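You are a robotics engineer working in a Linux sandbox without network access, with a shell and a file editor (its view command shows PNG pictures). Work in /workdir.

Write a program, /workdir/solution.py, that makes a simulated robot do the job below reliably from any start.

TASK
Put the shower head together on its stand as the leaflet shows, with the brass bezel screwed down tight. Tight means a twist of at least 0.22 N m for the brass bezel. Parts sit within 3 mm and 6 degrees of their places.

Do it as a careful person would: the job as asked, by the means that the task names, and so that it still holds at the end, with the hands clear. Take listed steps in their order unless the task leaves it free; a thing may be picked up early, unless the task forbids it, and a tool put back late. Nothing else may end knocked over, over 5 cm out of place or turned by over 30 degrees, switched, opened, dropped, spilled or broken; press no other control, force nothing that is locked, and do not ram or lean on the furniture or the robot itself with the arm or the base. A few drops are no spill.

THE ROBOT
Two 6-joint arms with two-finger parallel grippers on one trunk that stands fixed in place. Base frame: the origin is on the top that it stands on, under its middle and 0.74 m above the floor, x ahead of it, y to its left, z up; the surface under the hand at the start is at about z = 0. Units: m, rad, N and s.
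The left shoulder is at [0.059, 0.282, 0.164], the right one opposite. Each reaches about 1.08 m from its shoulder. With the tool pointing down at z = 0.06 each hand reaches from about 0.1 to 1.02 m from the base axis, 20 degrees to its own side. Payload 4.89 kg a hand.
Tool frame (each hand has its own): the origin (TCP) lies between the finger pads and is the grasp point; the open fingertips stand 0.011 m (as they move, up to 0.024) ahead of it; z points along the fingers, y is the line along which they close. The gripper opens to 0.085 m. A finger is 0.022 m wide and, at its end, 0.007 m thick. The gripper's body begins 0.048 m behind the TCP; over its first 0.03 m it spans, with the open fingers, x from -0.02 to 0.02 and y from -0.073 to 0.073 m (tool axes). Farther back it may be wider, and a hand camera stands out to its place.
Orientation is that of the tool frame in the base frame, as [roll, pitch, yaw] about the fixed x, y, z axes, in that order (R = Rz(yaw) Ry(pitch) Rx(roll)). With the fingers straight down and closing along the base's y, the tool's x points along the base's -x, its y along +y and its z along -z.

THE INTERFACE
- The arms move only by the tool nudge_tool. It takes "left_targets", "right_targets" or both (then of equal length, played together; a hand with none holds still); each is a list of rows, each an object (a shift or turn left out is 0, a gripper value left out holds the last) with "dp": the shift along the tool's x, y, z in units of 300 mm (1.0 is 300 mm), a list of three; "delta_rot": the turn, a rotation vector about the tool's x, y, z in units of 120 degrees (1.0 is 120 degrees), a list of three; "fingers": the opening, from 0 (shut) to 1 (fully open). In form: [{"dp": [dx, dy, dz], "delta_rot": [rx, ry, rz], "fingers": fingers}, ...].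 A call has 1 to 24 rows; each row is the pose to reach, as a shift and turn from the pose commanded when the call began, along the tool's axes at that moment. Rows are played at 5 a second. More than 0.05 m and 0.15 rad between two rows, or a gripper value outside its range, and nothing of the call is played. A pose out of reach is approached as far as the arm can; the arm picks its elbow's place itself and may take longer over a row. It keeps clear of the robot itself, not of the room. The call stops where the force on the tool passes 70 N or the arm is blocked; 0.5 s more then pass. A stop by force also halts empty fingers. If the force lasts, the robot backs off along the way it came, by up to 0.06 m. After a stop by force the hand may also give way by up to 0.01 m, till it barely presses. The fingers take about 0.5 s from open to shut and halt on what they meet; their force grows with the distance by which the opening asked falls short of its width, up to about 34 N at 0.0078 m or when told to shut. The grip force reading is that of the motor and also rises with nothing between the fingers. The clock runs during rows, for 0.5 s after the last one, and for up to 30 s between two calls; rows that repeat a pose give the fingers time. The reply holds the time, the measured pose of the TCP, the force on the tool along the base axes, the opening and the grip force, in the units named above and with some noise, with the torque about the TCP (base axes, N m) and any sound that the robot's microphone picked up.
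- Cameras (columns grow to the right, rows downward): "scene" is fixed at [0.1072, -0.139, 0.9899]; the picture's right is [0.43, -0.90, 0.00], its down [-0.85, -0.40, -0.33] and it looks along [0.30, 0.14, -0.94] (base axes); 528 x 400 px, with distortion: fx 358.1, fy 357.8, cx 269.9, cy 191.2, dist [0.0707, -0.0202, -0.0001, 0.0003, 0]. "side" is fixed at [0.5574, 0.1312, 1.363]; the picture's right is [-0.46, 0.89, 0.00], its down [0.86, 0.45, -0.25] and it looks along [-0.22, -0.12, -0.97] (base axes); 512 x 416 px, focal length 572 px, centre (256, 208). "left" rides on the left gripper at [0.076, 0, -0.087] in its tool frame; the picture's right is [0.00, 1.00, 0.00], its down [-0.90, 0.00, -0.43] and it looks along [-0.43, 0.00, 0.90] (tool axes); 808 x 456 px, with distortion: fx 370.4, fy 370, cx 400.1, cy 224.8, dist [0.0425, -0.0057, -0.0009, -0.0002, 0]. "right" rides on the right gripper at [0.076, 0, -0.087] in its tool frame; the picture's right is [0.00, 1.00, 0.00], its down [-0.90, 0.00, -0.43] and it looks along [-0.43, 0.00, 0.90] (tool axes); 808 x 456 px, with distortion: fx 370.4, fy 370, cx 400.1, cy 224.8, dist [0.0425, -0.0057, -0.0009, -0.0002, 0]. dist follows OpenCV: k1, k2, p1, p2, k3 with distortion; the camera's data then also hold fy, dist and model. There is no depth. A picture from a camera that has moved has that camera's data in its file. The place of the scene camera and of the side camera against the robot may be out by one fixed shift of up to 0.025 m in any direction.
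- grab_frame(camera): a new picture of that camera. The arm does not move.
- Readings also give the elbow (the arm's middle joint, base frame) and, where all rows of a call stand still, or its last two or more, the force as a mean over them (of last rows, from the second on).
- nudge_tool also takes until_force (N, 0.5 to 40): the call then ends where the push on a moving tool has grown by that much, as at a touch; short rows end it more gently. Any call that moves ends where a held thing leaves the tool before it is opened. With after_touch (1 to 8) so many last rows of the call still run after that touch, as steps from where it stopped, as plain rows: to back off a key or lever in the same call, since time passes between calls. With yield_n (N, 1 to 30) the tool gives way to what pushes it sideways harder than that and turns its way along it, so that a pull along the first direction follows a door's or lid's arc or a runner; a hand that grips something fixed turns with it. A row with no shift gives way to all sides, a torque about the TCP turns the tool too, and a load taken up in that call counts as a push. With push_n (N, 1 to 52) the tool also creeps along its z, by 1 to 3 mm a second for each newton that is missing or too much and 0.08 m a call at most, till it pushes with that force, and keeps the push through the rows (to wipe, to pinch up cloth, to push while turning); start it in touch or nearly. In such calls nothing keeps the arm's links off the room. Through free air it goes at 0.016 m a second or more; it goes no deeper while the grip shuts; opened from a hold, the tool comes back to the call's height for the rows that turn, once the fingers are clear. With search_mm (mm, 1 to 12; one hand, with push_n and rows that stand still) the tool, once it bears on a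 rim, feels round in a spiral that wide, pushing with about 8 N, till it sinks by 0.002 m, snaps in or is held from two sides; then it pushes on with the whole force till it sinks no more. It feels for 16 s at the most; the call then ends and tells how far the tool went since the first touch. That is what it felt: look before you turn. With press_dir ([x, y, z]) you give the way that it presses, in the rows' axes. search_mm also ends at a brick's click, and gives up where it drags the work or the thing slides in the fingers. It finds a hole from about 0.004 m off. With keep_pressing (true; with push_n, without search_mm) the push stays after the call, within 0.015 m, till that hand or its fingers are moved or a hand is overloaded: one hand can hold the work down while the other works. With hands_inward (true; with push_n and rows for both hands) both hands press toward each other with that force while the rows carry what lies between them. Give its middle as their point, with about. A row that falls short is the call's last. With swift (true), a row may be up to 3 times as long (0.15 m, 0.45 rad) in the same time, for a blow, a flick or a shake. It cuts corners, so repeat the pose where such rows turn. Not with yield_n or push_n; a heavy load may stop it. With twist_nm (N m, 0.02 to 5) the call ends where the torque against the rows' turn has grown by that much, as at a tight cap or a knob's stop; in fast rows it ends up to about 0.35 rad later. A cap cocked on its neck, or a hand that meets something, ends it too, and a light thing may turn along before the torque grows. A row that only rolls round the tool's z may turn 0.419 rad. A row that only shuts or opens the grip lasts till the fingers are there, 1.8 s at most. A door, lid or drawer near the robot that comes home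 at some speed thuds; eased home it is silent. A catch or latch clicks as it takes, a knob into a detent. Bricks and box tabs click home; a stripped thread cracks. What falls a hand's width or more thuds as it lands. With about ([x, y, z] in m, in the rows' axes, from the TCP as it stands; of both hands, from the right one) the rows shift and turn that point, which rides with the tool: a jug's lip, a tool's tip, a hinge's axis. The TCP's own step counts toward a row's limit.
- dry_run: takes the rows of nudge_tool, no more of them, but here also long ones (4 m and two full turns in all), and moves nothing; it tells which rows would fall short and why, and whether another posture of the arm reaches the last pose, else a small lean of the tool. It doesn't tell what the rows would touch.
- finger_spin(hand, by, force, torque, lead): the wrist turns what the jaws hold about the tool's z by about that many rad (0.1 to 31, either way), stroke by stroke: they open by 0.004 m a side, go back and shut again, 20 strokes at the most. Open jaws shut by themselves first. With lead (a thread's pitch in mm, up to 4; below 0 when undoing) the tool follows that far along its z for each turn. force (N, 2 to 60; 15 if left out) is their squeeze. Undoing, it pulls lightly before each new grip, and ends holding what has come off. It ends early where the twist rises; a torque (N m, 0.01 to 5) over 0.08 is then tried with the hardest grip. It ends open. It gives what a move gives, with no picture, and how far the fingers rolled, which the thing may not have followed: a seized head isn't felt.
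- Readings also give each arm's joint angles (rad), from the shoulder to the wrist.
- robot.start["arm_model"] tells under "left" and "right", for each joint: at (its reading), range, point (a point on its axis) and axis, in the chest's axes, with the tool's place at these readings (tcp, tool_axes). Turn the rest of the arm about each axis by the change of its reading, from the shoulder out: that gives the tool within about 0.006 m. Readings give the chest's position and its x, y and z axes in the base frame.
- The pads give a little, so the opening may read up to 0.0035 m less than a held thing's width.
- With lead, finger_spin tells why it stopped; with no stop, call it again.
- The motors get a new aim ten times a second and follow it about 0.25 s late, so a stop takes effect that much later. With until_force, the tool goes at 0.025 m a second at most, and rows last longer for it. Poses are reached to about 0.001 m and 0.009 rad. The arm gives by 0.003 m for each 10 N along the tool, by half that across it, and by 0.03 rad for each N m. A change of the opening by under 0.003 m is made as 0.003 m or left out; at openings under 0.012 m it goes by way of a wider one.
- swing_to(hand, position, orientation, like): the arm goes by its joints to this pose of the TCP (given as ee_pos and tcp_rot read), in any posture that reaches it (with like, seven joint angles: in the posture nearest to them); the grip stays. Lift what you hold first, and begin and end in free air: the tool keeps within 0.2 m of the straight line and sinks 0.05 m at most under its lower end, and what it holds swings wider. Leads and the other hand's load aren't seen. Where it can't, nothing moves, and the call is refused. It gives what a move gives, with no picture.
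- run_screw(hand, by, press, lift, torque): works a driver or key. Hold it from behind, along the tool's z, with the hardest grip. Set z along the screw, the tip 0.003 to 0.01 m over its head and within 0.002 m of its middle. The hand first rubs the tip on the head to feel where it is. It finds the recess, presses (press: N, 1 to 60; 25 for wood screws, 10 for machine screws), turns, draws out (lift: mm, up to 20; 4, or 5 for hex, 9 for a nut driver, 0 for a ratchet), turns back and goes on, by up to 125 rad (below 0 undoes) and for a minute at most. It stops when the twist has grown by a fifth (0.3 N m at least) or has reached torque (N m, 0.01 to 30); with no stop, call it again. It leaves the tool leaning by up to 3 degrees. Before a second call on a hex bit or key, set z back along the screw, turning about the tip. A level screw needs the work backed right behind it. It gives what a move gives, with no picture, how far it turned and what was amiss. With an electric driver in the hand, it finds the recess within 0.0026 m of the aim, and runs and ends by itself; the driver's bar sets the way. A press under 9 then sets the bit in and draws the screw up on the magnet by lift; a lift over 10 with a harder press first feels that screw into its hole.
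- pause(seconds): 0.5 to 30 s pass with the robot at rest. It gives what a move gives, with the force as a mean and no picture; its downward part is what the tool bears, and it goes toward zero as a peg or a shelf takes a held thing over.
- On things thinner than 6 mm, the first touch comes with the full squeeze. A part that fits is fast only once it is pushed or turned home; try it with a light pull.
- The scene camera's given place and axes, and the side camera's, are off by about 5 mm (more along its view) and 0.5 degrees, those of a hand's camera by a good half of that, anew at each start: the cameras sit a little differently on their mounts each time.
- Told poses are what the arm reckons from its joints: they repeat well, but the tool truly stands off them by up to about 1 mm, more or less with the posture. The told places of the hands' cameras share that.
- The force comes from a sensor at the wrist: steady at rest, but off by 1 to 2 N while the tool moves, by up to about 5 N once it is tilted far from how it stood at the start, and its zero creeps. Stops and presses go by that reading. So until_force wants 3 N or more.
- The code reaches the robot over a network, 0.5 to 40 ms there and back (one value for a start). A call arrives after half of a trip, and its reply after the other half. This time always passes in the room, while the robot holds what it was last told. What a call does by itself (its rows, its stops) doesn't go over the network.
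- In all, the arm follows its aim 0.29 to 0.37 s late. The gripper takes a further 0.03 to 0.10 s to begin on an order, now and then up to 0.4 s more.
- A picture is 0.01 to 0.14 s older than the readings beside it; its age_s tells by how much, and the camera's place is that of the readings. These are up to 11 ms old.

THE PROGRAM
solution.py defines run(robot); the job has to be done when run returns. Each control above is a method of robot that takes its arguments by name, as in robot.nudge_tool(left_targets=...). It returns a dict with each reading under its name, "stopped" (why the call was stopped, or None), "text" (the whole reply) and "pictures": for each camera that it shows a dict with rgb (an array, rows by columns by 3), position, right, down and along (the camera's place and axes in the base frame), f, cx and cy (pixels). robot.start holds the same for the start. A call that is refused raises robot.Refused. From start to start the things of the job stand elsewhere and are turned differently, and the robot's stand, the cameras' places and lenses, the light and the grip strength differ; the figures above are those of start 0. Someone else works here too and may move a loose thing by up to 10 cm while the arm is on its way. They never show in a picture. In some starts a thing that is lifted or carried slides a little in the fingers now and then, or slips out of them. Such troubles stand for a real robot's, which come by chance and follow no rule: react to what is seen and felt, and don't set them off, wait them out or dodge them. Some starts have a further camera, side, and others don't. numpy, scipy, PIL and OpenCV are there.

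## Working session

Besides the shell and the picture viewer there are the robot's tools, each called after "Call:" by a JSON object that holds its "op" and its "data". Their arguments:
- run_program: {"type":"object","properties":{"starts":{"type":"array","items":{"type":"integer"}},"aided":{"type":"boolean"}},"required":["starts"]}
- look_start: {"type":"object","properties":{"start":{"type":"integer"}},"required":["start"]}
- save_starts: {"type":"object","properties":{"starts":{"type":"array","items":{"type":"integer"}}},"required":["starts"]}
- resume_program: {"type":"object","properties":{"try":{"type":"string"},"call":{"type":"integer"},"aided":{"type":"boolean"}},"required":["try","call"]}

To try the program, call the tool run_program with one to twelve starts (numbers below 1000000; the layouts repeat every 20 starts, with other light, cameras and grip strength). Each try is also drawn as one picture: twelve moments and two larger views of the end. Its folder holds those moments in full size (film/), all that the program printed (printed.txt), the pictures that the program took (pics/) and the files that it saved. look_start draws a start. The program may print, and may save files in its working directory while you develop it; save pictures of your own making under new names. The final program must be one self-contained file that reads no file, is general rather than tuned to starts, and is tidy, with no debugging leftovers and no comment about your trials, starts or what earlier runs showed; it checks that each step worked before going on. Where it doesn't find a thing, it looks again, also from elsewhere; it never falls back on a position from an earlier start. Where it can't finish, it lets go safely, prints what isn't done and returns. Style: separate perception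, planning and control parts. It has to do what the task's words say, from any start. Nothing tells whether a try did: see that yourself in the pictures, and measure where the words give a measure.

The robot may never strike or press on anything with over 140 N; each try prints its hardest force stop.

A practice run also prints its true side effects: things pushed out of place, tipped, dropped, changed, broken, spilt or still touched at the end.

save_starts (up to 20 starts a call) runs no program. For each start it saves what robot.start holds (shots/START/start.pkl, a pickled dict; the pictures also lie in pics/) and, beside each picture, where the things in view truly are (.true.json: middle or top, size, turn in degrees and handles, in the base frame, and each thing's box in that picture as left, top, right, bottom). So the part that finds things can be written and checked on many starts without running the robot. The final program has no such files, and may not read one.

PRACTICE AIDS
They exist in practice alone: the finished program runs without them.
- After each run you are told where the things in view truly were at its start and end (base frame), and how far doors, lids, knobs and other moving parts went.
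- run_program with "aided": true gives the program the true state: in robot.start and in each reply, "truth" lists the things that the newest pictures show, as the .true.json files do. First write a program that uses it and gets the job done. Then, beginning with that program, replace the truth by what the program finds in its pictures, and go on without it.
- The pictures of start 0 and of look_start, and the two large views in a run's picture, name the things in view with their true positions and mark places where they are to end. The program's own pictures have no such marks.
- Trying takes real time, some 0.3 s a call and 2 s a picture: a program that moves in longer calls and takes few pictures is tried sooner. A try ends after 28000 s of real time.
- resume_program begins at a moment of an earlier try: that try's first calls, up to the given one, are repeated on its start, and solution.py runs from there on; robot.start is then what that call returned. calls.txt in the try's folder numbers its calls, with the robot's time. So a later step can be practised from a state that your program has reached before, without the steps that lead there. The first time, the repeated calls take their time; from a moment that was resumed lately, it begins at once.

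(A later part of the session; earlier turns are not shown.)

```bash
cd /workdir; ls; ls dev; wc -l src/*.py; cat dev/build.sh; diff -r src /tmp/src_048 | head -300
```

```text
dev
pics
runs
shots
solution.py
src
start0
build.sh
c1.py
c2.py
drop.py
e1.py
e10.py
e11.py
e12.py
e13.py
e14.py
e15.py
e16.py
e17.py
e2.py
e3.py
e4.py
e5.py
e6.py
e7.py
e8.py
e9.py
ev.sh
geo.py
lg.sh
lib0.py
lib1.py
mont.py
pk.py
shim.py
show.py
t.py
t1.py
t10.py
t11.py
t12.py
t13.py
t14.py
t15.py
t16.py
t2.py
t3.py
t4.py
t5.py
t6.py
t7.py
t8.py
t9.py
x1.py
x10.py
x2.py
x3.py
x4.py
x5.py
x6.py
x7.py
x8.py
x9.py
  108 src/a_head.py
  373 src/b_perception.py
  234 src/c_planning.py
  528 src/d_control.py
 1243 total
#!/bin/bash
cd /workdir; cat src/[a-d]_*.py > solution.py
for x in "$@"; do cat dev/$x.py >> solution.py; done
python3 -c "import ast;ast.parse(open('solution.py').read())" && wc -l solution.py
diff -r src/a_head.py /tmp/src_048/a_head.py
45,49d44
<     def upside_down(self, *circles):
<         """The same thing turned over, with the edges that it shows then."""
<         top = self.height / MM
<         return Shape(self.name, circles, tuple((inner, outer, top - b, top - a) for inner, outer, a, b in self.solids))
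< 
65,68d59
< UNDERSIDE = {FILTER: FILTER.upside_down((22, 17, 0), (22, 13, 0)),
<              SWIRL: SWIRL.upside_down((22, 16, 0), (6.6, 16, 0)),
<              NOZZLE: NOZZLE.upside_down((25.6, 12, 0), (22, 15, 0), (11, 15, 0)),
<              BEZEL: BEZEL.upside_down((30, 15, 0), (27.6, 15, 0), (21.8, 3, 0))}
diff -r src/c_planning.py /tmp/src_048/c_planning.py
17,18c17,18
<     seat_z: float = 0.0           # of the foot, when the part has been put on
<     release_z: float = 0.0        # it is let go only with its foot lower than this
---
>     seat_z: float         # of the foot, when the part has been put on
>     release_z: float      # it is let go only with its foot lower than this
27,28d26
< OVERTURNED = {shape: Part(UNDERSIDE[shape], width, grip_height) for shape, width, grip_height in (
<     (FILTER, 0.044, 11 * MM), (SWIRL, 0.044, 10 * MM), (NOZZLE, 0.051, 6 * MM), (BEZEL, 0.059, 5.5 * MM))}
212,219d209
< 
< 
< def handover_poses(stand, side, shape):
<     """A part on its side in the air, as the giving hand on this side and as the other hand see it."""
<     sign = 1 if side == 'left' else -1
<     middle = np.array([stand[0], stand[1] - np.copysign(0.12, stand[1]), 0.3])
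<     half = np.array([0, sign * shape.height / 2, 0])
<     return pose_at(middle - half, (-sign * np.pi / 2, 0)), pose_at(middle + half, (sign * np.pi / 2, 0))
diff -r src/d_control.py /tmp/src_048/d_control.py
47,50d46
<     def check_grip(self, part):
<         if not self.holds(part):
<             raise Setback('the fingers do not hold it')
< 
265c261
<     def take(self, hand, part, pose, view, grasp):
---
>     def take(self, part, pose, view, grasp):
267c263
<         grip = grasp.tool(part, pose)
---
>         hand, grip = self.hand, grasp.tool(part, pose)
279c275
<         hand.check_grip(part)
---
>         self.check_grip(part)
304,323c300,302
<     def turn_over(self, part, hold, turned):
<         """Pass the part to the other hand, which takes it by its other face; tells how it sits there."""
<         giver, idle = sorted(self.hands.values(), key=lambda hand: hand is not self.hand)
<         offer, pose = handover_poses(giver.stand, giver.side, part.shape)
<         giver.travel(hold.tool(offer, 0.0))
<         giver.check_grip(part)
<         grasp = Grasp(np.pi / 2, turned.width + 0.012)
<         try:
<             for distance in (0.12, LOOK_BACK):
<                 idle.move(backed(grasp.tool(turned, pose), distance))
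<             view = idle.look()
<             seen = measure([view], turned.shape, pose, LOOSE_SPREAD)
<             hold = self.take(idle, turned, seen.pose if seen.quality > 0.5 else pose, view, grasp)
<             self.hand, idle = idle, giver
<         finally:
<             idle.grip(FULLY_OPEN)
<             idle.move(backed(idle.tool, 0.1))
<             idle.park()
<         self.hand.move(over(self.hand.tool[0], 0.25, 0.0))
<         return hold
---
>     def check_grip(self, part):
>         if not self.hand.holds(part):
>             raise Setback('the fingers do not hold it')
332c311
<         hand.check_grip(part)
---
>         self.check_grip(part)
352c331
<         hand.check_grip(part)
---
>         self.check_grip(part)
371c350
<         hold, hand = self.take(self.hand, part, pose, view, grasp), self.hand
---
>         hold, hand = self.take(part, pose, view, grasp), self.hand
431c410
<         hand.check_grip(bezel)
---
>         self.check_grip(bezel)
```

```bash
cd /workdir; cat src/a_head.py; cat src/b_perception.py
```

```text
"""Assemble the shower head on its stand: filter, swirl insert, nozzle plate, ring, bezel.

The file has four parts: the geometry of the things, perception (edge models fitted to
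pictures of the hand cameras), planning (which hand, which attitude, which way) and control.
Units are m, rad, N and N m; places are in the base frame.
"""
from dataclasses import dataclass

import cv2
import numpy as np
from scipy.ndimage import maximum_filter
from scipy.optimize import least_squares
from scipy.spatial.transform import Rotation

# ======================================================================================
# Geometry
# ======================================================================================

MM = 0.001
UP = np.array([0.0, 0.0, 1.0])
FINGERS_DOWN = np.diag([-1.0, 1.0, -1.0])
MAT_Z, PLATE_TOP, RIM_TOP, HEAD_TOP = 10 * MM, 27.5 * MM, 114 * MM, 127 * MM
PLATE_HALF, HEAD_RADIUS = 70 * MM, 31 * MM
HOLDER_SEAT, BOSS_TOP, BOSS_RADIUS = 9 * MM, 11 * MM, 23.5 * MM     # the ring lies round the holder's boss
THREAD_PITCH, TIGHT_Z = 2 * MM, 106 * MM                            # the bezel's foot, when it is home


@dataclass(frozen=True)
class Shape:
    """A round thing, in mm above the middle of its foot."""
    name: str
    circles: tuple            # edges: (radius, height, offset to the outline of a round wall)
    solids: tuple             # tubes: (inner radius, outer radius, bottom, top)
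    square: tuple = None      # a square edge: (half its side, height)
    channels: tuple = (1.0, 1.0, 1.0)   # weights of L, a and b in which its edges show

    @property
    def radius(self):
        return max(solid[1] for solid in self.solids) * MM

    @property
    def height(self):
        return max(solid[3] for solid in self.solids) * MM

    def upside_down(self, *circles):
        """The same thing turned over, with the edges that it shows then."""
        top = self.height / MM
        return Shape(self.name, circles, tuple((inner, outer, top - b, top - a) for inner, outer, a, b in self.solids))


STAND = Shape('stand', ((24.1, 21.6, 0), (30.2, 89.4, 0), (25.6, 104.1, 0)),
              ((0, 12, 23, 62), (0, 20, 62, 75), (22.4, 30, 80, 91), (23, 25.6, 91, 104)), (70, 16.1))
STAND_FOOT = Shape('foot of the stand', STAND.circles[:1], STAND.solids + ((0, 30, 91, 117),), STAND.square)
FILTER = Shape('filter screen', ((22, 3.8, 0), (19.2, 4, 0), (6.2, 15.8, 0)),
               ((0, 22, 0, 4), (0, 6.1, 4, 17)))
SWIRL = Shape('swirl insert', ((22, 1.7, 0), (10, 15.4, 0), (6.6, 14.8, 0)),
              ((6.5, 22, 0, 2), (6.5, 10, 2, 16)))
NOZZLE = Shape('nozzle plate', ((25.8, 6.1, 0), (21, 14.1, 0), (21.2, 6.6, 0)),
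               ((0, 25.5, 3, 6.5), (0, 21, 6.5, 15)))
RING = Shape('sealing ring', ((28.15, 2.2, 1.7), (28.15, 2.2, -1.7)), ((26.3, 29.7, 0, 3.8),),
             channels=(0.0, 1.0, 0.0))
HOLDER = Shape('holder of the ring', ((23.5, 11, 0),), ((0, 28, 0, 9), (0, 23.5, 9, 11)))
BEZEL = Shape('brass bezel', ((29.8, 12, 0), (28.2, 15, 0), (21.7, 14.9, 0)),
              ((26, 30, 0, 13), (21.8, 28.1, 12, 15)))
UNDERSIDE = {FILTER: FILTER.upside_down((22, 17, 0), (22, 13, 0)),
             SWIRL: SWIRL.upside_down((22, 16, 0), (6.6, 16, 0)),
             NOZZLE: NOZZLE.upside_down((25.6, 12, 0), (22, 15, 0), (11, 15, 0)),
             BEZEL: BEZEL.upside_down((30, 15, 0), (27.6, 15, 0), (21.8, 3, 0))}


def turn(vector):
    return Rotation.from_rotvec(vector).as_matrix()


def unit(vectors):
    return vectors / np.maximum(np.linalg.norm(vectors, axis=-1, keepdims=True), 1e-12)


def tilt_of(axis):
    """The level rotation vector that takes the vertical to this axis."""
    pivot = np.cross(UP, axis)[:2]
    return unit(pivot) * np.arctan2(np.linalg.norm(pivot), axis[2])


def pose_at(place, tilt=(0.0, 0.0), yaw=0.0):
    """A thing's pose: the middle of its foot, its tilt and its yaw, as six numbers."""
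    return np.array([*place, *tilt, yaw], float)


def axes_of(poses):
    """The rotation matrix of one pose, or those of many."""
    return turn(poses[..., 3:] * [1, 1, 0]) @ turn(poses[..., 3:] * UP)


def placed(points, poses):
    """Points of a thing in the base frame, for one pose or many."""
    return points @ np.swapaxes(axes_of(poses), -1, -2) + poses[..., None, :3]


def tip_ahead(opening):
    """How far the fingertips stand ahead of the TCP; they swing on a link."""
    return np.sqrt(0.0575 ** 2 - (opening / 2 - 0.0055) ** 2) - 0.033


def box_corners(xs, ys, zs):
    return np.array([(x, y, z) for x in xs for y in ys for z in zs])


# ======================================================================================
# Perception
# ======================================================================================

LOOSE_SPREAD = (0.004, 0.004, 0.004, 0.13, 0.13, 0)
FALLEN_SPREAD = (0.005, 0.005, 0.005, 0.25, 0.25, 0)
HELD_SPREAD = (0.002, 0.002, 0.002, 0.05, 0.05, 0)
SEATED_SPREAD = (0.002, 0.002, 0.005, 0.08, 0.08, 0)
STAND_SPREAD = (0.004, 0.004, 0, 0, 0, 0.04)


class View:
    """A picture of a hand camera, with the correction of the camera's mount."""

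    def __init__(self, picture, tcp, axes, opening, mount):
        self.mount = mount
        self.lens = [picture[key] for key in ('f', 'fy', 'cx', 'cy', 'dist')]
        self.origin = np.array(picture['position'])
        left, _, right = np.linalg.svd(np.array([picture[k] for k in ('right', 'down', 'along')]).T)
        self.axes = left @ right
        self.rgb = np.asarray(picture['rgb'], np.float32) / 255
        self.lab = cv2.GaussianBlur(cv2.cvtColor(self.rgb, cv2.COLOR_RGB2Lab), (0, 0), 0.8)
        red, green, blue = cv2.split(np.log(cv2.GaussianBlur(self.rgb, (0, 0), 0.6) + 0.02))
        self.tint = np.dstack([green, red - green, blue - green])
        self.free = self._past_fingers(tcp, axes, opening)

    def _past_fingers(self, tcp, axes, opening):
        """The mask of the pixels that the hand's own fingers leave free."""
        free = np.zeros(self.rgb.shape[:2], np.uint8)
        free[3:-3, 3:-3] = 1
        inner, tip = opening / 2, tip_ahead(opening)
        pad = box_corners((-0.012, 0.012), (inner, inner + 0.008), (tip, tip - 0.038))
        link = np.vstack([box_corners((-0.012, 0.012), (inner + 0.004, inner + 0.016), (tip - 0.018,)),
                          box_corners((-0.02, 0.016), (inner, 0.075), (-0.035, -0.05))])
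        for solid in (pad, link):
            for side in (1, -1):
                corners = self.project(tcp + (solid * [1, side, 1]) @ axes.T)
                cv2.fillConvexPoly(free, cv2.convexHull(np.round(corners).astype(np.int32)), 0)
        return cv2.erode(free, np.ones((3, 3), np.uint8))

    def project(self, points, mount=None):
        mount = self.mount if mount is None else mount
        fx, fy, cx, cy, (k1, k2, p1, p2, k3) = self.lens
        seen = ((points - self.origin) @ self.axes - mount[:3]) @ turn(mount[3:])
        depth = np.maximum(seen[..., 2], 0.01)
        x, y = seen[..., 0] / depth, seen[..., 1] / depth
        r2 = np.minimum(x * x + y * y, 3.0)
        radial = 1 + r2 * (k1 + r2 * (k2 + r2 * k3))
        return np.stack([fx * (x * radial + 2 * p1 * x * y + p2 * (r2 + 2 * x * x)) + cx,
                         fy * (y * radial + 2 * p2 * x * y + p1 * (r2 + 2 * y * y)) + cy], -1)

    def sees(self, points):
        return sample(self.free, self.project(points)) > 0

    def normals(self, points, tangents, mount=None):
        """The pixels of edge points, and the directions across the edge there."""
        pixels = self.project(points, mount)
        along = unit(self.project(points + 0.1 * MM * tangents, mount) - pixels)
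        return pixels, along[..., ::-1] * [1, -1]


def sample(image, pixels):
    """The picture's values at these pixels; zero outside it."""
    flat = pixels.reshape(-1, 2).astype(np.float32)
    rows = np.vstack([flat, np.zeros((1024 - len(flat) % 1024, 2), np.float32)]).reshape(-1, 1024, 2)
    values = cv2.remap(image, rows, None, cv2.INTER_LINEAR).reshape(-1, *image.shape[2:])
    return values[:len(flat)].reshape(pixels.shape[:-1] + image.shape[2:])


def edge_field(image, valid, blur):
    """Per pixel, the doubled angle of the colour gradient as a vector; a clear edge has length 1."""
    smooth = cv2.GaussianBlur(image, (0, 0), blur)
    gx, gy = cv2.Sobel(smooth, cv2.CV_32F, 1, 0), cv2.Sobel(smooth, cv2.CV_32F, 0, 1)
    power = (gx * gx + gy * gy).sum(-1)
    scale = valid / (power + 12 * np.median(power[valid > 0]) + 1e-6)
    return np.dstack([(gx * gx - gy * gy).sum(-1) * scale, (2 * gx * gy).sum(-1) * scale]).astype(np.float32)


def hidden(points, eye, shape, pose):
    """Which of the points the shape at this pose hides from the eye."""
    axes = axes_of(pose)
    points, eye = (points - pose[:3]) @ axes / MM, (eye - pose[:3]) @ axes / MM
    slope = (eye - points)[:, :2] / np.maximum(eye[2] - points[:, 2:], 1.0)
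    covered = np.zeros(len(points), bool)
    for inner, outer, bottom, top in shape.solids:
        for height in np.linspace(bottom, top, 6):
            rise = height - points[:, 2]
            radius = np.linalg.norm(points[:, :2] + slope * rise[:, None], axis=1)
            covered |= (rise > 1.8) & (radius > inner - 0.3) & (radius < outer + 0.3)
    return covered


def edges_of(shape, eye):
    """Points and tangents along the shape's edges, in its own frame, as seen from the eye."""
    points, tangents = [], []
    for radius, height, wall in shape.circles:
        angle = np.linspace(0, 2 * np.pi, int(20 + 2.5 * radius), endpoint=False)
        outward = np.stack([np.cos(angle), np.sin(angle), 0 * angle], 1)
        line, along = (radius * outward + height * UP) * MM, np.cross(UP, outward)
        points.append(line + wall * MM * unit(np.cross(along, eye - line)))
        tangents.append(along)
    if shape.square:
        half, height = shape.square
        side = np.array([(half, y, height) for y in np.linspace(-0.9, 0.9, 36) * half]) * MM
        for quarter in (turn(k * np.pi / 2 * UP) for k in range(4)):
            points.append(side @ quarter.T)
            tangents.append(np.tile(quarter[:, 1], (len(side), 1)))
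    return np.vstack(points), np.vstack(tangents)


def visible_edges(view, shape, pose, others=()):
    """Those edges that neither the shape, the other things nor the fingers hide."""
    points, tangents = edges_of(shape, (view.origin - pose[:3]) @ axes_of(pose))
    world = placed(points, pose)
    keep = view.sees(world)
    for thing in ((shape, pose), *others):
        keep &= ~hidden(world, view.origin, *thing)
    return points[keep], tangents[keep]


def edge_agreement(view, field, edges, poses):
    """For each pose, how well the edges run along edges of the picture (1 at best)."""
    points, tangents = edges
    pixels, across = view.normals(placed(points, poses), tangents @ np.swapaxes(axes_of(poses), -1, -2))
    found = sample(field, pixels)
    nx, ny = across[..., 0], across[..., 1]
    return (found[..., 0] * (nx * nx - ny * ny) + found[..., 1] * 2 * nx * ny).sum(-1) / max(len(points), 20)


def search_pose(views, shape, guess, spread, others=()):
    """The pose near the guess that agrees best with the pictures, by a shrinking random search."""
    rng = np.random.default_rng(0)
    fields = [edge_field(view.lab * np.float32(shape.channels), view.free, 1.0) for view in views]
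    elite, best = None, guess
    for count in (2500, 600, 600, 600, 600):
        if elite is None:
            poses = guess + spread * rng.standard_normal((count, 6))
        else:
            a, b, c = elite[rng.integers(len(elite), size=(3, count))]
            poses = a + 0.5 * (b - c) + 0.05 * spread * rng.standard_normal((count, 6))
        poses[0] = best
        score = np.mean([edge_agreement(view, field, visible_edges(view, shape, best, others), poses)
                         for view, field in zip(views, fields)], 0)
        score -= 0.004 * (((poses - guess) / np.maximum(spread, 1e-9)) ** 2).sum(1)
        elite = poses[np.argsort(-score)[:20]]
        best = elite[0]
    return best


def match_edges(view, shape, pose, reach, others=()):
    """For the visible edge points, the nearest clear edge of the picture within reach (pixels)."""
    points, tangents = visible_edges(view, shape, pose, others)
    pixels, across = view.normals(placed(points, pose), tangents @ axes_of(pose).T)
    steps = np.arange(-reach - 1, reach + 1.01, 0.5)
    colours = sample(view.lab, pixels[:, None] + steps[:, None] * across[:, None]) * shape.channels
    slope = np.linalg.norm(colours[:, 2:] - colours[:, :-2], axis=2)
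    before, middle, after, steps = slope[:, :-2], slope[:, 1:-1], slope[:, 2:], steps[2:-2]
    merit = ((middle >= before) & (middle > after)) * np.sqrt(middle) * np.exp(-(steps / reach) ** 2)
    pick = (np.arange(len(points)), merit.argmax(1))
    bend = np.minimum(before[pick] - 2 * middle[pick] + after[pick], -1e-6)
    offset = steps[pick[1]] + 0.25 * (before[pick] - after[pick]) / bend
    found = merit[pick] > 0.7
    return points[found], (pixels + offset[:, None] * across)[found], across[found]


def adjust(views, matches, guess, spread, start, mount_spread=np.zeros(6)):
    """The pose and the camera's mount that lay the edge points on their matches."""
    prior, scale = np.r_[guess, views[0].mount], np.r_[spread, mount_spread]
    loose = scale > 0

    def values(z):
        full = prior.copy()
        full[loose] += z * scale[loose]
        return full[:6], full[6:]

    def misses(z):
        pose, mount = values(z)
        gaps = [((view.project(placed(points, pose), mount) - pixels) * across).sum(1)
                for view, (points, pixels, across) in zip(views, matches)]
        gaps = np.concatenate(gaps) / 0.6
        return np.r_[np.sign(gaps) * np.sqrt(np.log1p(gaps ** 2)), z]

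    first = (np.r_[start, views[0].mount] - prior)[loose] / scale[loose]
    return values(least_squares(misses, first, max_nfev=40).x)


@dataclass
class Sighting:
    pose: np.ndarray
    quality: float


def measure(views, shape, guess, spread, others=()):
    """Fit the shape to the pictures; spread tells how far each number of the guess may be out."""
    spread = np.asarray(spread, float)
    pose = search_pose(views, shape, guess, spread, others)
    for reach in (2.5, 1.5):
        matches = [match_edges(view, shape, pose, reach, others) for view in views]
        pose, _ = adjust(views, matches, guess, spread, pose)
    fields = [edge_field(view.lab * np.float32(shape.channels), view.free, 0.6) for view in views]
    quality = np.mean([edge_agreement(view, field, visible_edges(view, shape, pose, others), pose)
                       for view, field in zip(views, fields)])
    return Sighting(pose, float(quality))


def calibrate(views, stand):
    """The stand's pose and the camera's mount, from pictures taken all round the stand."""
    spread = np.array([0.004, 0.004, 0.003, 0, 0, 0.02])
    poses = [measure([view], STAND, stand, spread).pose for view in views]
    matches = [match_edges(view, STAND, pose, 2.0) for view, pose in zip(views, poses)]
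    spread, mount_spread = np.array([0.01, 0.01, 0.0005, 0, 0, 0.05]), np.repeat([0.003, 0.005], 3)
    pose = stand
    for _ in range(3):
        pose, mount = adjust(views, matches, stand, spread, pose, mount_spread)
        for view in views:
            view.mount = mount
        matches = [match_edges(view, STAND, pose, 1.5) for view in views]
    return pose, mount


def ramp(value, low, high):
    return np.clip((value - low) / (high - low), 0.0, 1.0)


def likeness(view, shape, pose, others=()):
    """How well the colours at this pose suit the shape, from 0 to 1."""
    angle = np.linspace(0, 2 * np.pi, 72, endpoint=False)
    outward = np.stack([np.cos(angle), np.sin(angle), 0 * angle], 1)

    def band(radius, height):
        points = placed((radius * outward + height * UP) * MM, pose)
        keep = view.sees(points)
        for thing in ((shape, pose), *others):
            keep &= ~hidden(points, view.origin, *thing)
        return sample(view.tint, view.project(points[keep])) if keep.sum() >= 8 else np.full((1, 3), np.nan)

    def tint(radius, height):
        return np.median(band(radius, height), 0)

    def ripple(radius, height, count):
        """How strongly the light goes up and down so many times round a circle, wherever it is centred."""
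        centres = box_corners(np.arange(-4, 5), np.arange(-4, 5), (height,))[:, None]
        light = sample(view.tint, view.project(placed((radius * outward + centres) * MM, pose)))[..., 0]
        spectrum = np.abs(np.fft.rfft(light)) * 2 / len(angle)
        return spectrum[:, count] - spectrum[:, [count - 3, count - 2, count + 2, count + 3]].mean(1)

    def grey(colour):
        """Bare metal and grey plastic take on some of the warm or cool colour around them."""
        warmth, stain = colour @ [0, 0.55, -0.83], colour @ [0, 0.83, 0.55]
        return ramp(abs(warmth - 0.02), 0.3, 0.19) * ramp(abs(stain), 0.2, 0.12)

    if shape is STAND:
        score = ramp(-tint(20, 21)[2], 0.1, 0.3) * grey(tint(55, 17) - [0, -0.06, 0.07])
    elif shape is RING:
        score = ramp(tint(28, 3) @ [0, 1, 0.5], 0.08, 0.2)
    elif shape is SWIRL:
        _, red, blue = tint(16, 3)
        score = ramp(blue, 0.17, 0.28) * ramp(blue - red, 0.25, 0.45)
    elif shape is BEZEL:
        top, hole = tint(25, 15), tint(10, 15)
        score = np.maximum(ramp(hole[2] - top[2], 0.1, 0.3), ramp(top[0] - hole[0], 0.3, 0.6))
    elif shape is NOZZLE:
        score = ramp(np.max(ripple(11, 15, 12) + ripple(16.5, 15, 18)), 0.015, 0.06) * grey(tint(13, 15))
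    else:
        score = ramp(tint(3, 16)[0] - tint(30, 0)[0], -0.1, 0.3) * grey(tint(13, 4))
    return float(np.nan_to_num(score))


def table_grid(x_limits, y_limits, step, height):
    x, y = np.meshgrid(np.arange(*x_limits, step), np.arange(*y_limits, step), indexing='ij')
    return np.stack([x, y, np.full_like(x, height)], -1)


def find_mat(views):
    """The limits in x and in y of the teal mat with its wooden border, or None."""
    grid = table_grid((0.05, 0.8), (-0.7, 0.7), 4 * MM, MAT_Z)
    teal = np.zeros(grid.shape[:2], np.uint8)
    for view in views:
        _, red, blue = cv2.split(sample(cv2.blur(view.tint, (5, 5)), view.project(grid)))
        teal |= view.sees(grid) & (red < -0.04) & (blue - red > 0.08) & (blue - red < 0.5)
    count, labels, stats, _ = cv2.connectedComponentsWithStats(cv2.morphologyEx(teal, cv2.MORPH_OPEN, np.ones((5, 5))))
    if count < 2 or stats[1:, cv2.CC_STAT_AREA].max() < 3000:
        return None
    mat = labels == 1 + stats[1:, cv2.CC_STAT_AREA].argmax()
    rows, columns = mat.sum(1), mat.sum(0)
    xs, ys = grid[rows > 0.35 * rows.max(), 0, 0], grid[0, columns > 0.35 * columns.max(), 1]
    return (xs[0] - 6 * MM, xs[-1] + 6 * MM), (ys[0] - 6 * MM, ys[-1] + 6 * MM)


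def spot(view, shape, grid, others=()):
    """The places of the grid that look most like the shape, the best first."""
    inside = view.sees(grid + shape.height / 2 * UP)
    if inside.sum() < 16:
        return []
    field = edge_field(view.lab * np.float32(shape.channels), view.free, 1.0)
    points, tangents = (part[::5] for part in edges_of(shape, UP))
    yaws = np.radians(np.arange(-40, 50, 10)) if shape.square else [0.0]
    scores = np.zeros((len(yaws), *inside.shape))
    for score, yaw in zip(scores, yaws):
        poses = np.c_[grid[inside], np.tile([0, 0, yaw], (inside.sum(), 1))]
        score[inside] = np.concatenate([edge_agreement(view, field, (points, tangents), chunk)
                                        for chunk in np.array_split(poses, 16)])
    best = scores.max(0)
    peaks = np.argwhere((best == maximum_filter(best, 7)) & (best > 0.12))
    found = []
    for i, j in sorted(peaks, key=lambda peak: -best[tuple(peak)])[:25]:
        pose = pose_at(grid[i, j], yaw=yaws[scores[:, i, j].argmax()])
        agreement = edge_agreement(view, field, visible_edges(view, shape, pose, others), pose)
        found.append(Sighting(pose, min(agreement, best[i, j] + 0.2) * likeness(view, shape, pose, others)))
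    return sorted(found, key=lambda sighting: -sighting.quality)


def grid_step(view):
    """About two pixels on the table."""
    return max(0.005 * view.origin[2], 1.2 * MM)


def find_stand(views, x_limits, y_limits):
    """The stand's rough pose on the mat, or None."""
    found = [sighting for view in views
             for sighting in spot(view, STAND, table_grid(x_limits, y_limits, grid_step(view), MAT_Z))[:1]]
    best = max(found, key=lambda sighting: sighting.quality, default=None)
    return best.pose if best and best.quality > 0.2 else None


def find_parts(views, shapes, layout, mistakes=()):
    """The rough poses of those shapes that the pictures show; no two share a place.

    mistakes holds the (shape, pose) pairs that a closer look did not bear out.
    """
    x_limits = (0.08, layout.x_limits[1] + 0.03)
    y_limits = (layout.y_limits[0] - 0.15, layout.y_limits[1] + 0.15)
    sightings = []
    for view in views:
        grid = layout.resting(table_grid(x_limits, y_limits, grid_step(view), 0.0))
        for shape in shapes:
            perch = HOLDER_SEAT * UP * (shape is RING)
            sightings += [(sighting, shape) for sighting in
                          spot(view, shape, grid + perch, [(STAND, layout.stand)])[:4]]
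    found = {}
    for sighting, shape in sorted(sightings, key=lambda entry: -entry[0].quality):
        barred = [layout.stand, *found.values(), *(pose for other, pose in mistakes if other is shape)]
        free = all(np.linalg.norm(sighting.pose[:2] - pose[:2]) > 0.03 for pose in barred)
        if sighting.quality > (0.3 if shape is NOZZLE else 0.5) and shape not in found and free:
            found[shape] = sighting.pose
    return found


def recognise(view, shape, guess, others):
    """The exact pose of a loose thing from close by, or None if it is not near the guess."""
    def judged(start, spread):
        seen = measure([view], shape, start, spread, others)
        return Sighting(seen.pose, seen.quality * (0.6 + 0.4 * likeness(view, shape, seen.pose, others)))

    best = judged(guess, LOOSE_SPREAD)
    if best.quality < 0.7:
        ray = unit(view.origin - guess[:3])
        starts = [pose_at(guess[:3] + rise * ray, guess[3:5]) for rise in (-0.012, 0.0, 0.012)]
        best = max([best, *(judged(start, FALLEN_SPREAD) for start in starts)], key=lambda seen: seen.quality)
    return best.pose if best.quality > 0.56 else None


def find_on_stand(views, shape, stand, seat_z):
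    """The height of the foot of the ring or the bezel on the stand, or None if it is not there."""
    others = [(STAND, stand)] + [(NOZZLE, pose_at((*stand[:2], RIM_TOP - 3 * MM)))] * (shape is RING)
    for z, spread in ((seat_z, SEATED_SPREAD), (RIM_TOP + 0.004, LOOSE_SPREAD), (HEAD_TOP, FALLEN_SPREAD)):
        seen = measure(views, shape, pose_at((*stand[:2], z)), spread, others)
        suits = max(likeness(view, shape, seen.pose, others) for view in views)
        if seen.quality * suits > 0.6 and seen.pose[2] > RIM_TOP - 0.015:
            return seen.pose[2]
    return None
```

```bash
cd /workdir; cat src/c_planning.py
```

```text
# ======================================================================================
# Planning
# ======================================================================================

FULLY_OPEN = 0.085
TRAVEL_Z = 0.18          # the TCP passes over everything on the mat at this height
LOOK_BACK = 0.048        # the last look at a part is taken from this far above its grip
RING_LEAN = np.radians(35)
CAMERA_PLACE = np.array([0.076, 0.0, -0.087])     # in the tool frame


@dataclass(frozen=True)
class Part:
    shape: Shape
    width: float          # the opening of a good grip
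    grip_height: float    # of the fingertips above the part's foot
    seat_z: float = 0.0           # of the foot, when the part has been put on
    release_z: float = 0.0        # it is let go only with its foot lower than this
    leeway: float = 1.8 * MM      # by how much it may be found above its seat


PARTS = (Part(FILTER, 0.0121, 7 * MM, 0.0960, 0.0978),
         Part(SWIRL, 0.0201, 9.5 * MM, 0.0997, 0.1015),
         Part(NOZZLE, 0.0420, 7.5 * MM, 0.1110, 0.1128),
         Part(RING, 0.0053, 0.0, 0.1020, 0.130, leeway=3 * MM),
         Part(BEZEL, 0.0590, 5.5 * MM, 0.1120, 0.1165, leeway=2.5 * MM))
OVERTURNED = {shape: Part(UNDERSIDE[shape], width, grip_height) for shape, width, grip_height in (
    (FILTER, 0.044, 11 * MM), (SWIRL, 0.044, 10 * MM), (NOZZLE, 0.051, 6 * MM), (BEZEL, 0.059, 5.5 * MM))}


def attitude(yaw=0.0, tilt=(0.0, 0.0)):
    return axes_of(pose_at((0, 0, 0), tilt, yaw)) @ FINGERS_DOWN


def yaw_and_tilt(axes):
    tilt = tilt_of(-axes[:, 2])
    level = turn([*-tilt, 0]) @ axes @ FINGERS_DOWN
    return np.arctan2(level[1, 0], level[0, 0]), tilt


def between(start, end, step, turn_step=0.14):
    """Tool poses on the straight way from start to end; the yaw never passes the wrist's stop."""
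    (yaw0, tilt0), (yaw1, tilt1) = yaw_and_tilt(start[1]), yaw_and_tilt(end[1])
    shift, swing = end[0] - start[0], abs(yaw1 - yaw0) + np.linalg.norm(tilt1 - tilt0)
    count = max(1, int(np.ceil(max(np.linalg.norm(shift) / step, swing / turn_step))))
    return [(start[0] + k * shift, attitude(yaw0 + k * (yaw1 - yaw0), tilt0 + k * (tilt1 - tilt0)))
            for k in np.arange(1, count + 1) / count]


def raised(tool, by):
    return tool[0] + by * UP, tool[1]


def backed(tool, by):
    return tool[0] - by * tool[1][:, 2], tool[1]


def at_travel_height(tool):
    return raised(tool, max(TRAVEL_Z - tool[0][2], 0.0))


def over(place, z, yaw):
    """The tool upright above this place, with the TCP at this height."""
    return np.array([*place[:2], z]), attitude(yaw)


@dataclass(frozen=True)
class Hold:
    """How a part sits in a hand: its foot and its axis in the tool frame."""
    foot: np.ndarray
    axis: np.ndarray

    @classmethod
    def of(cls, pose, tool):
        tcp, axes = tool
        return cls((pose[:3] - tcp) @ axes, axes_of(pose)[:, 2] @ axes)

    def pose(self, tool):
        """Where the part is when the tool stands so."""
        tcp, axes = tool
        return pose_at(tcp + axes @ self.foot, tilt_of(axes @ self.axis))

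    def tool(self, pose, yaw):
        """Where the tool has to stand for the part to have this pose."""
        axes = attitude(yaw, pose[3:5]) @ turn([*tilt_of(-self.axis), 0]).T
        return pose[:3] - axes @ self.foot, axes


@dataclass(frozen=True)
class Grasp:
    """A way to take a part: from above, or leaning over the edge of the ring's holder."""
    yaw: float
    opening: float
    side: int = 0         # for the ring: toward which end of the tool's y its gripped wall lies
    leaning: bool = False

    def tool(self, part, pose):
        """Where the tool stands when it grips the part that has this pose."""
        if self.leaning:
            return leaning_hold(self.side, 2 * MM, self.opening).tool(pose, self.yaw)
        foot = np.array([0, -self.side * 27 * MM, tip_ahead(part.width) + part.grip_height])
        return Hold(foot, -UP).tool(pose, self.yaw)


def leaning_hold(side, height, opening):
    """The hand leans out over a round thing, its inner pad's edge at the boss's radius and this height."""
    up = np.array([0, -side * np.sin(RING_LEAN), -np.cos(RING_LEAN)])
    out = np.array([0, side * np.cos(RING_LEAN), -np.sin(RING_LEAN)])
    edge = np.array([0, -side * opening / 2, tip_ahead(opening)])
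    return Hold(edge - BOSS_RADIUS * out - height * up, up)


def hand_hull(opening):
    """Points on the surface of the fingers, the gripper and its camera, in the tool frame."""
    inner, tip = opening / 2, tip_ahead(opening)
    boxes = [((-0.011, 0.011), (inner, inner + 0.007), (tip, tip - 0.02)),
             ((-0.014, 0.014), (inner, inner + 0.018), (tip - 0.02, tip - 0.035)),
             ((-0.02, 0.02), (0, min(inner + 0.036, 0.073)), (tip - 0.035, -0.048)),
             ((-0.02, 0.02), (0, 0.073), (-0.048, -0.078)),
             ((-0.06, 0.045), (0, 0.045), (-0.078, -0.2)),
             ((0.045, 0.1), (0, 0.04), (-0.072, -0.115))]
    half = np.vstack([box_corners(*(np.linspace(a, b, 2 + int(abs(b - a) / 0.011)) for a, b in box))
                      for box in boxes])
    return np.vstack([half, half * [1, -1, 1]])


@dataclass
class Layout:
    """What is known of the table: the mat's limits, the stand, the loose things, the ring's holder."""
    x_limits: tuple
    y_limits: tuple
    stand: np.ndarray
    loose: dict
    holder: np.ndarray = None

    def past_plate(self, points):
        """How far these points lie outside the stand's foot plate, seen from above."""
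        return np.abs(((points - self.stand[:3]) @ axes_of(self.stand))[..., :2]).max(-1) - PLATE_HALF

    def resting(self, points):
        """These points, set down on the table, the mat or the stand's foot plate."""
        x, y = points[..., 0], points[..., 1]
        on_mat = (np.clip(x, *self.x_limits) == x) & (np.clip(y, *self.y_limits) == y)
        return np.stack([x, y, np.where(self.past_plate(points) < 0, PLATE_TOP, MAT_Z * on_mat)], -1)

    def on_holder(self, ring):
        """Whether the ring lies level at the height of its holder's seat."""
        return abs(ring[2] - MAT_Z - HOLDER_SEAT) < 3.5 * MM and np.linalg.norm(ring[3:5]) < 0.07

    def clearance(self, tool, opening, target):
        """The least distance from the hand to the stand, the leaflet and the things but the target."""
        points = tool[0] + hand_hull(opening) @ tool[1].T
        x, z = points[:, 0], points[:, 2]

        def beside(distance, top):
            return np.maximum(distance, z - top).min()

        def off_axis(pose):
            return np.linalg.norm(points[:, :2] - pose[:2], axis=1)

        things = {**self.loose, HOLDER: self.holder}
        gaps = [beside(self.past_plate(points), PLATE_TOP),
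                beside(off_axis(self.stand) - HEAD_RADIUS, HEAD_TOP),
                beside(0.5 * (self.x_limits[1] + 0.03 + 0.36 * z - x), 0.27)]
        gaps += [beside(off_axis(pose) - shape.radius, pose[2] + shape.height)
                 for shape, pose in things.items() if shape not in target and pose is not None]
        return min(gaps)

    def sides_for(self, place):
        """The hands, the one on this place's side of the stand first."""
        return ('left', 'right') if place[1] > self.stand[1] / 2 else ('right', 'left')

    def way_out(self, shape, pose):
        """The shift that takes a thing out from under the stand's head."""
        away = (pose[:3] - self.stand[:3]) * [1, 1, 0]
        return unit(away) * max(shape.radius + HEAD_RADIUS + 0.004 - np.linalg.norm(away), 0.0)


def grasps_for(layout, part, pose):
    """The ways to take the part: the ring with a leaning hand on its holder, else by its upper half."""
    yaws = np.radians(np.arange(-135, 136, 15))
    if part.shape is not RING:
        return [Grasp(yaw, part.width + 0.012) for yaw in yaws]
    if layout.on_holder(pose):
        return [Grasp(yaw, 0.009, side, leaning=True) for yaw in yaws for side in (1, -1)]
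    return [Grasp(yaw, 0.012, side) for yaw in yaws for side in (1, -1)
            if side * attitude(yaw, pose[3:5])[2, 1] > -0.05]


def ranked_grasps(layout, part, pose, doubt=0.0):
    """The grasps that may keep the hand off everything, if the pose is out by doubt at most.

    The roomiest and plainest with a clear view come first.
    """
    options, outline = [], placed(edges_of(part.shape, UP)[0], pose)
    for grasp in grasps_for(layout, part, pose):
        grip = grasp.tool(part, pose)
        target = (RING, HOLDER) if grasp.leaning else (part.shape,)
        room = min(layout.clearance(backed(grip, 3 * MM * abs(grasp.side)), grasp.opening, target) + doubt,
                   layout.clearance(raised(grip, LOOK_BACK), FULLY_OPEN, target))
        if room > 0:
            eye = grip[0] + LOOK_BACK * UP + grip[1] @ CAMERA_PLACE
            unseen = hidden(outline, eye, STAND, layout.stand).mean()
            options.append((min(room, 0.012) - 0.001 * abs(grasp.yaw) + 0.3 * grip[0][2] - 0.03 * unseen, grasp))
    return [grasp for _, grasp in sorted(options, key=lambda option: -option[0])]


def carry_way(grip, hold, stand, place_yaw):
    """The tool's poses from above the part, by its grip, to its place on the stand."""
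    put = hold.tool(pose_at((*stand[:2], 0.105)), place_yaw)
    return [at_travel_height(grip), grip, at_travel_height(grip), at_travel_height(put), put]


def handover_poses(stand, side, shape):
    """A part on its side in the air, as the giving hand on this side and as the other hand see it."""
    sign = 1 if side == 'left' else -1
    middle = np.array([stand[0], stand[1] - np.copysign(0.12, stand[1]), 0.3])
    half = np.array([0, sign * shape.height / 2, 0])
    return pose_at(middle - half, (-sign * np.pi / 2, 0)), pose_at(middle + half, (sign * np.pi / 2, 0))


def survey_poses(side):
    """Places with the whole mat in the camera's view. The first is out of the other hand's way."""
    sign = 1 if side == 'left' else -1
    return [(np.array([x, sign * y, z]), attitude(tilt=(0, 0.11)))
            for x, y, z in ((0.275, 0.33, 0.52), (0.3, 0.2, 0.45), (0.33, 0.42, 0.55))]


def lookouts(layout):
    """Further places from which to look for a thing, which between them see round the stand."""
    x, y = np.mean(layout.x_limits), np.mean(layout.y_limits)
    return [over((x + dx, y + dy), 0.3, 0.0) for dy in (0.13, -0.13, 0.36, -0.36) for dx in (-0.08, 0.04)]
```

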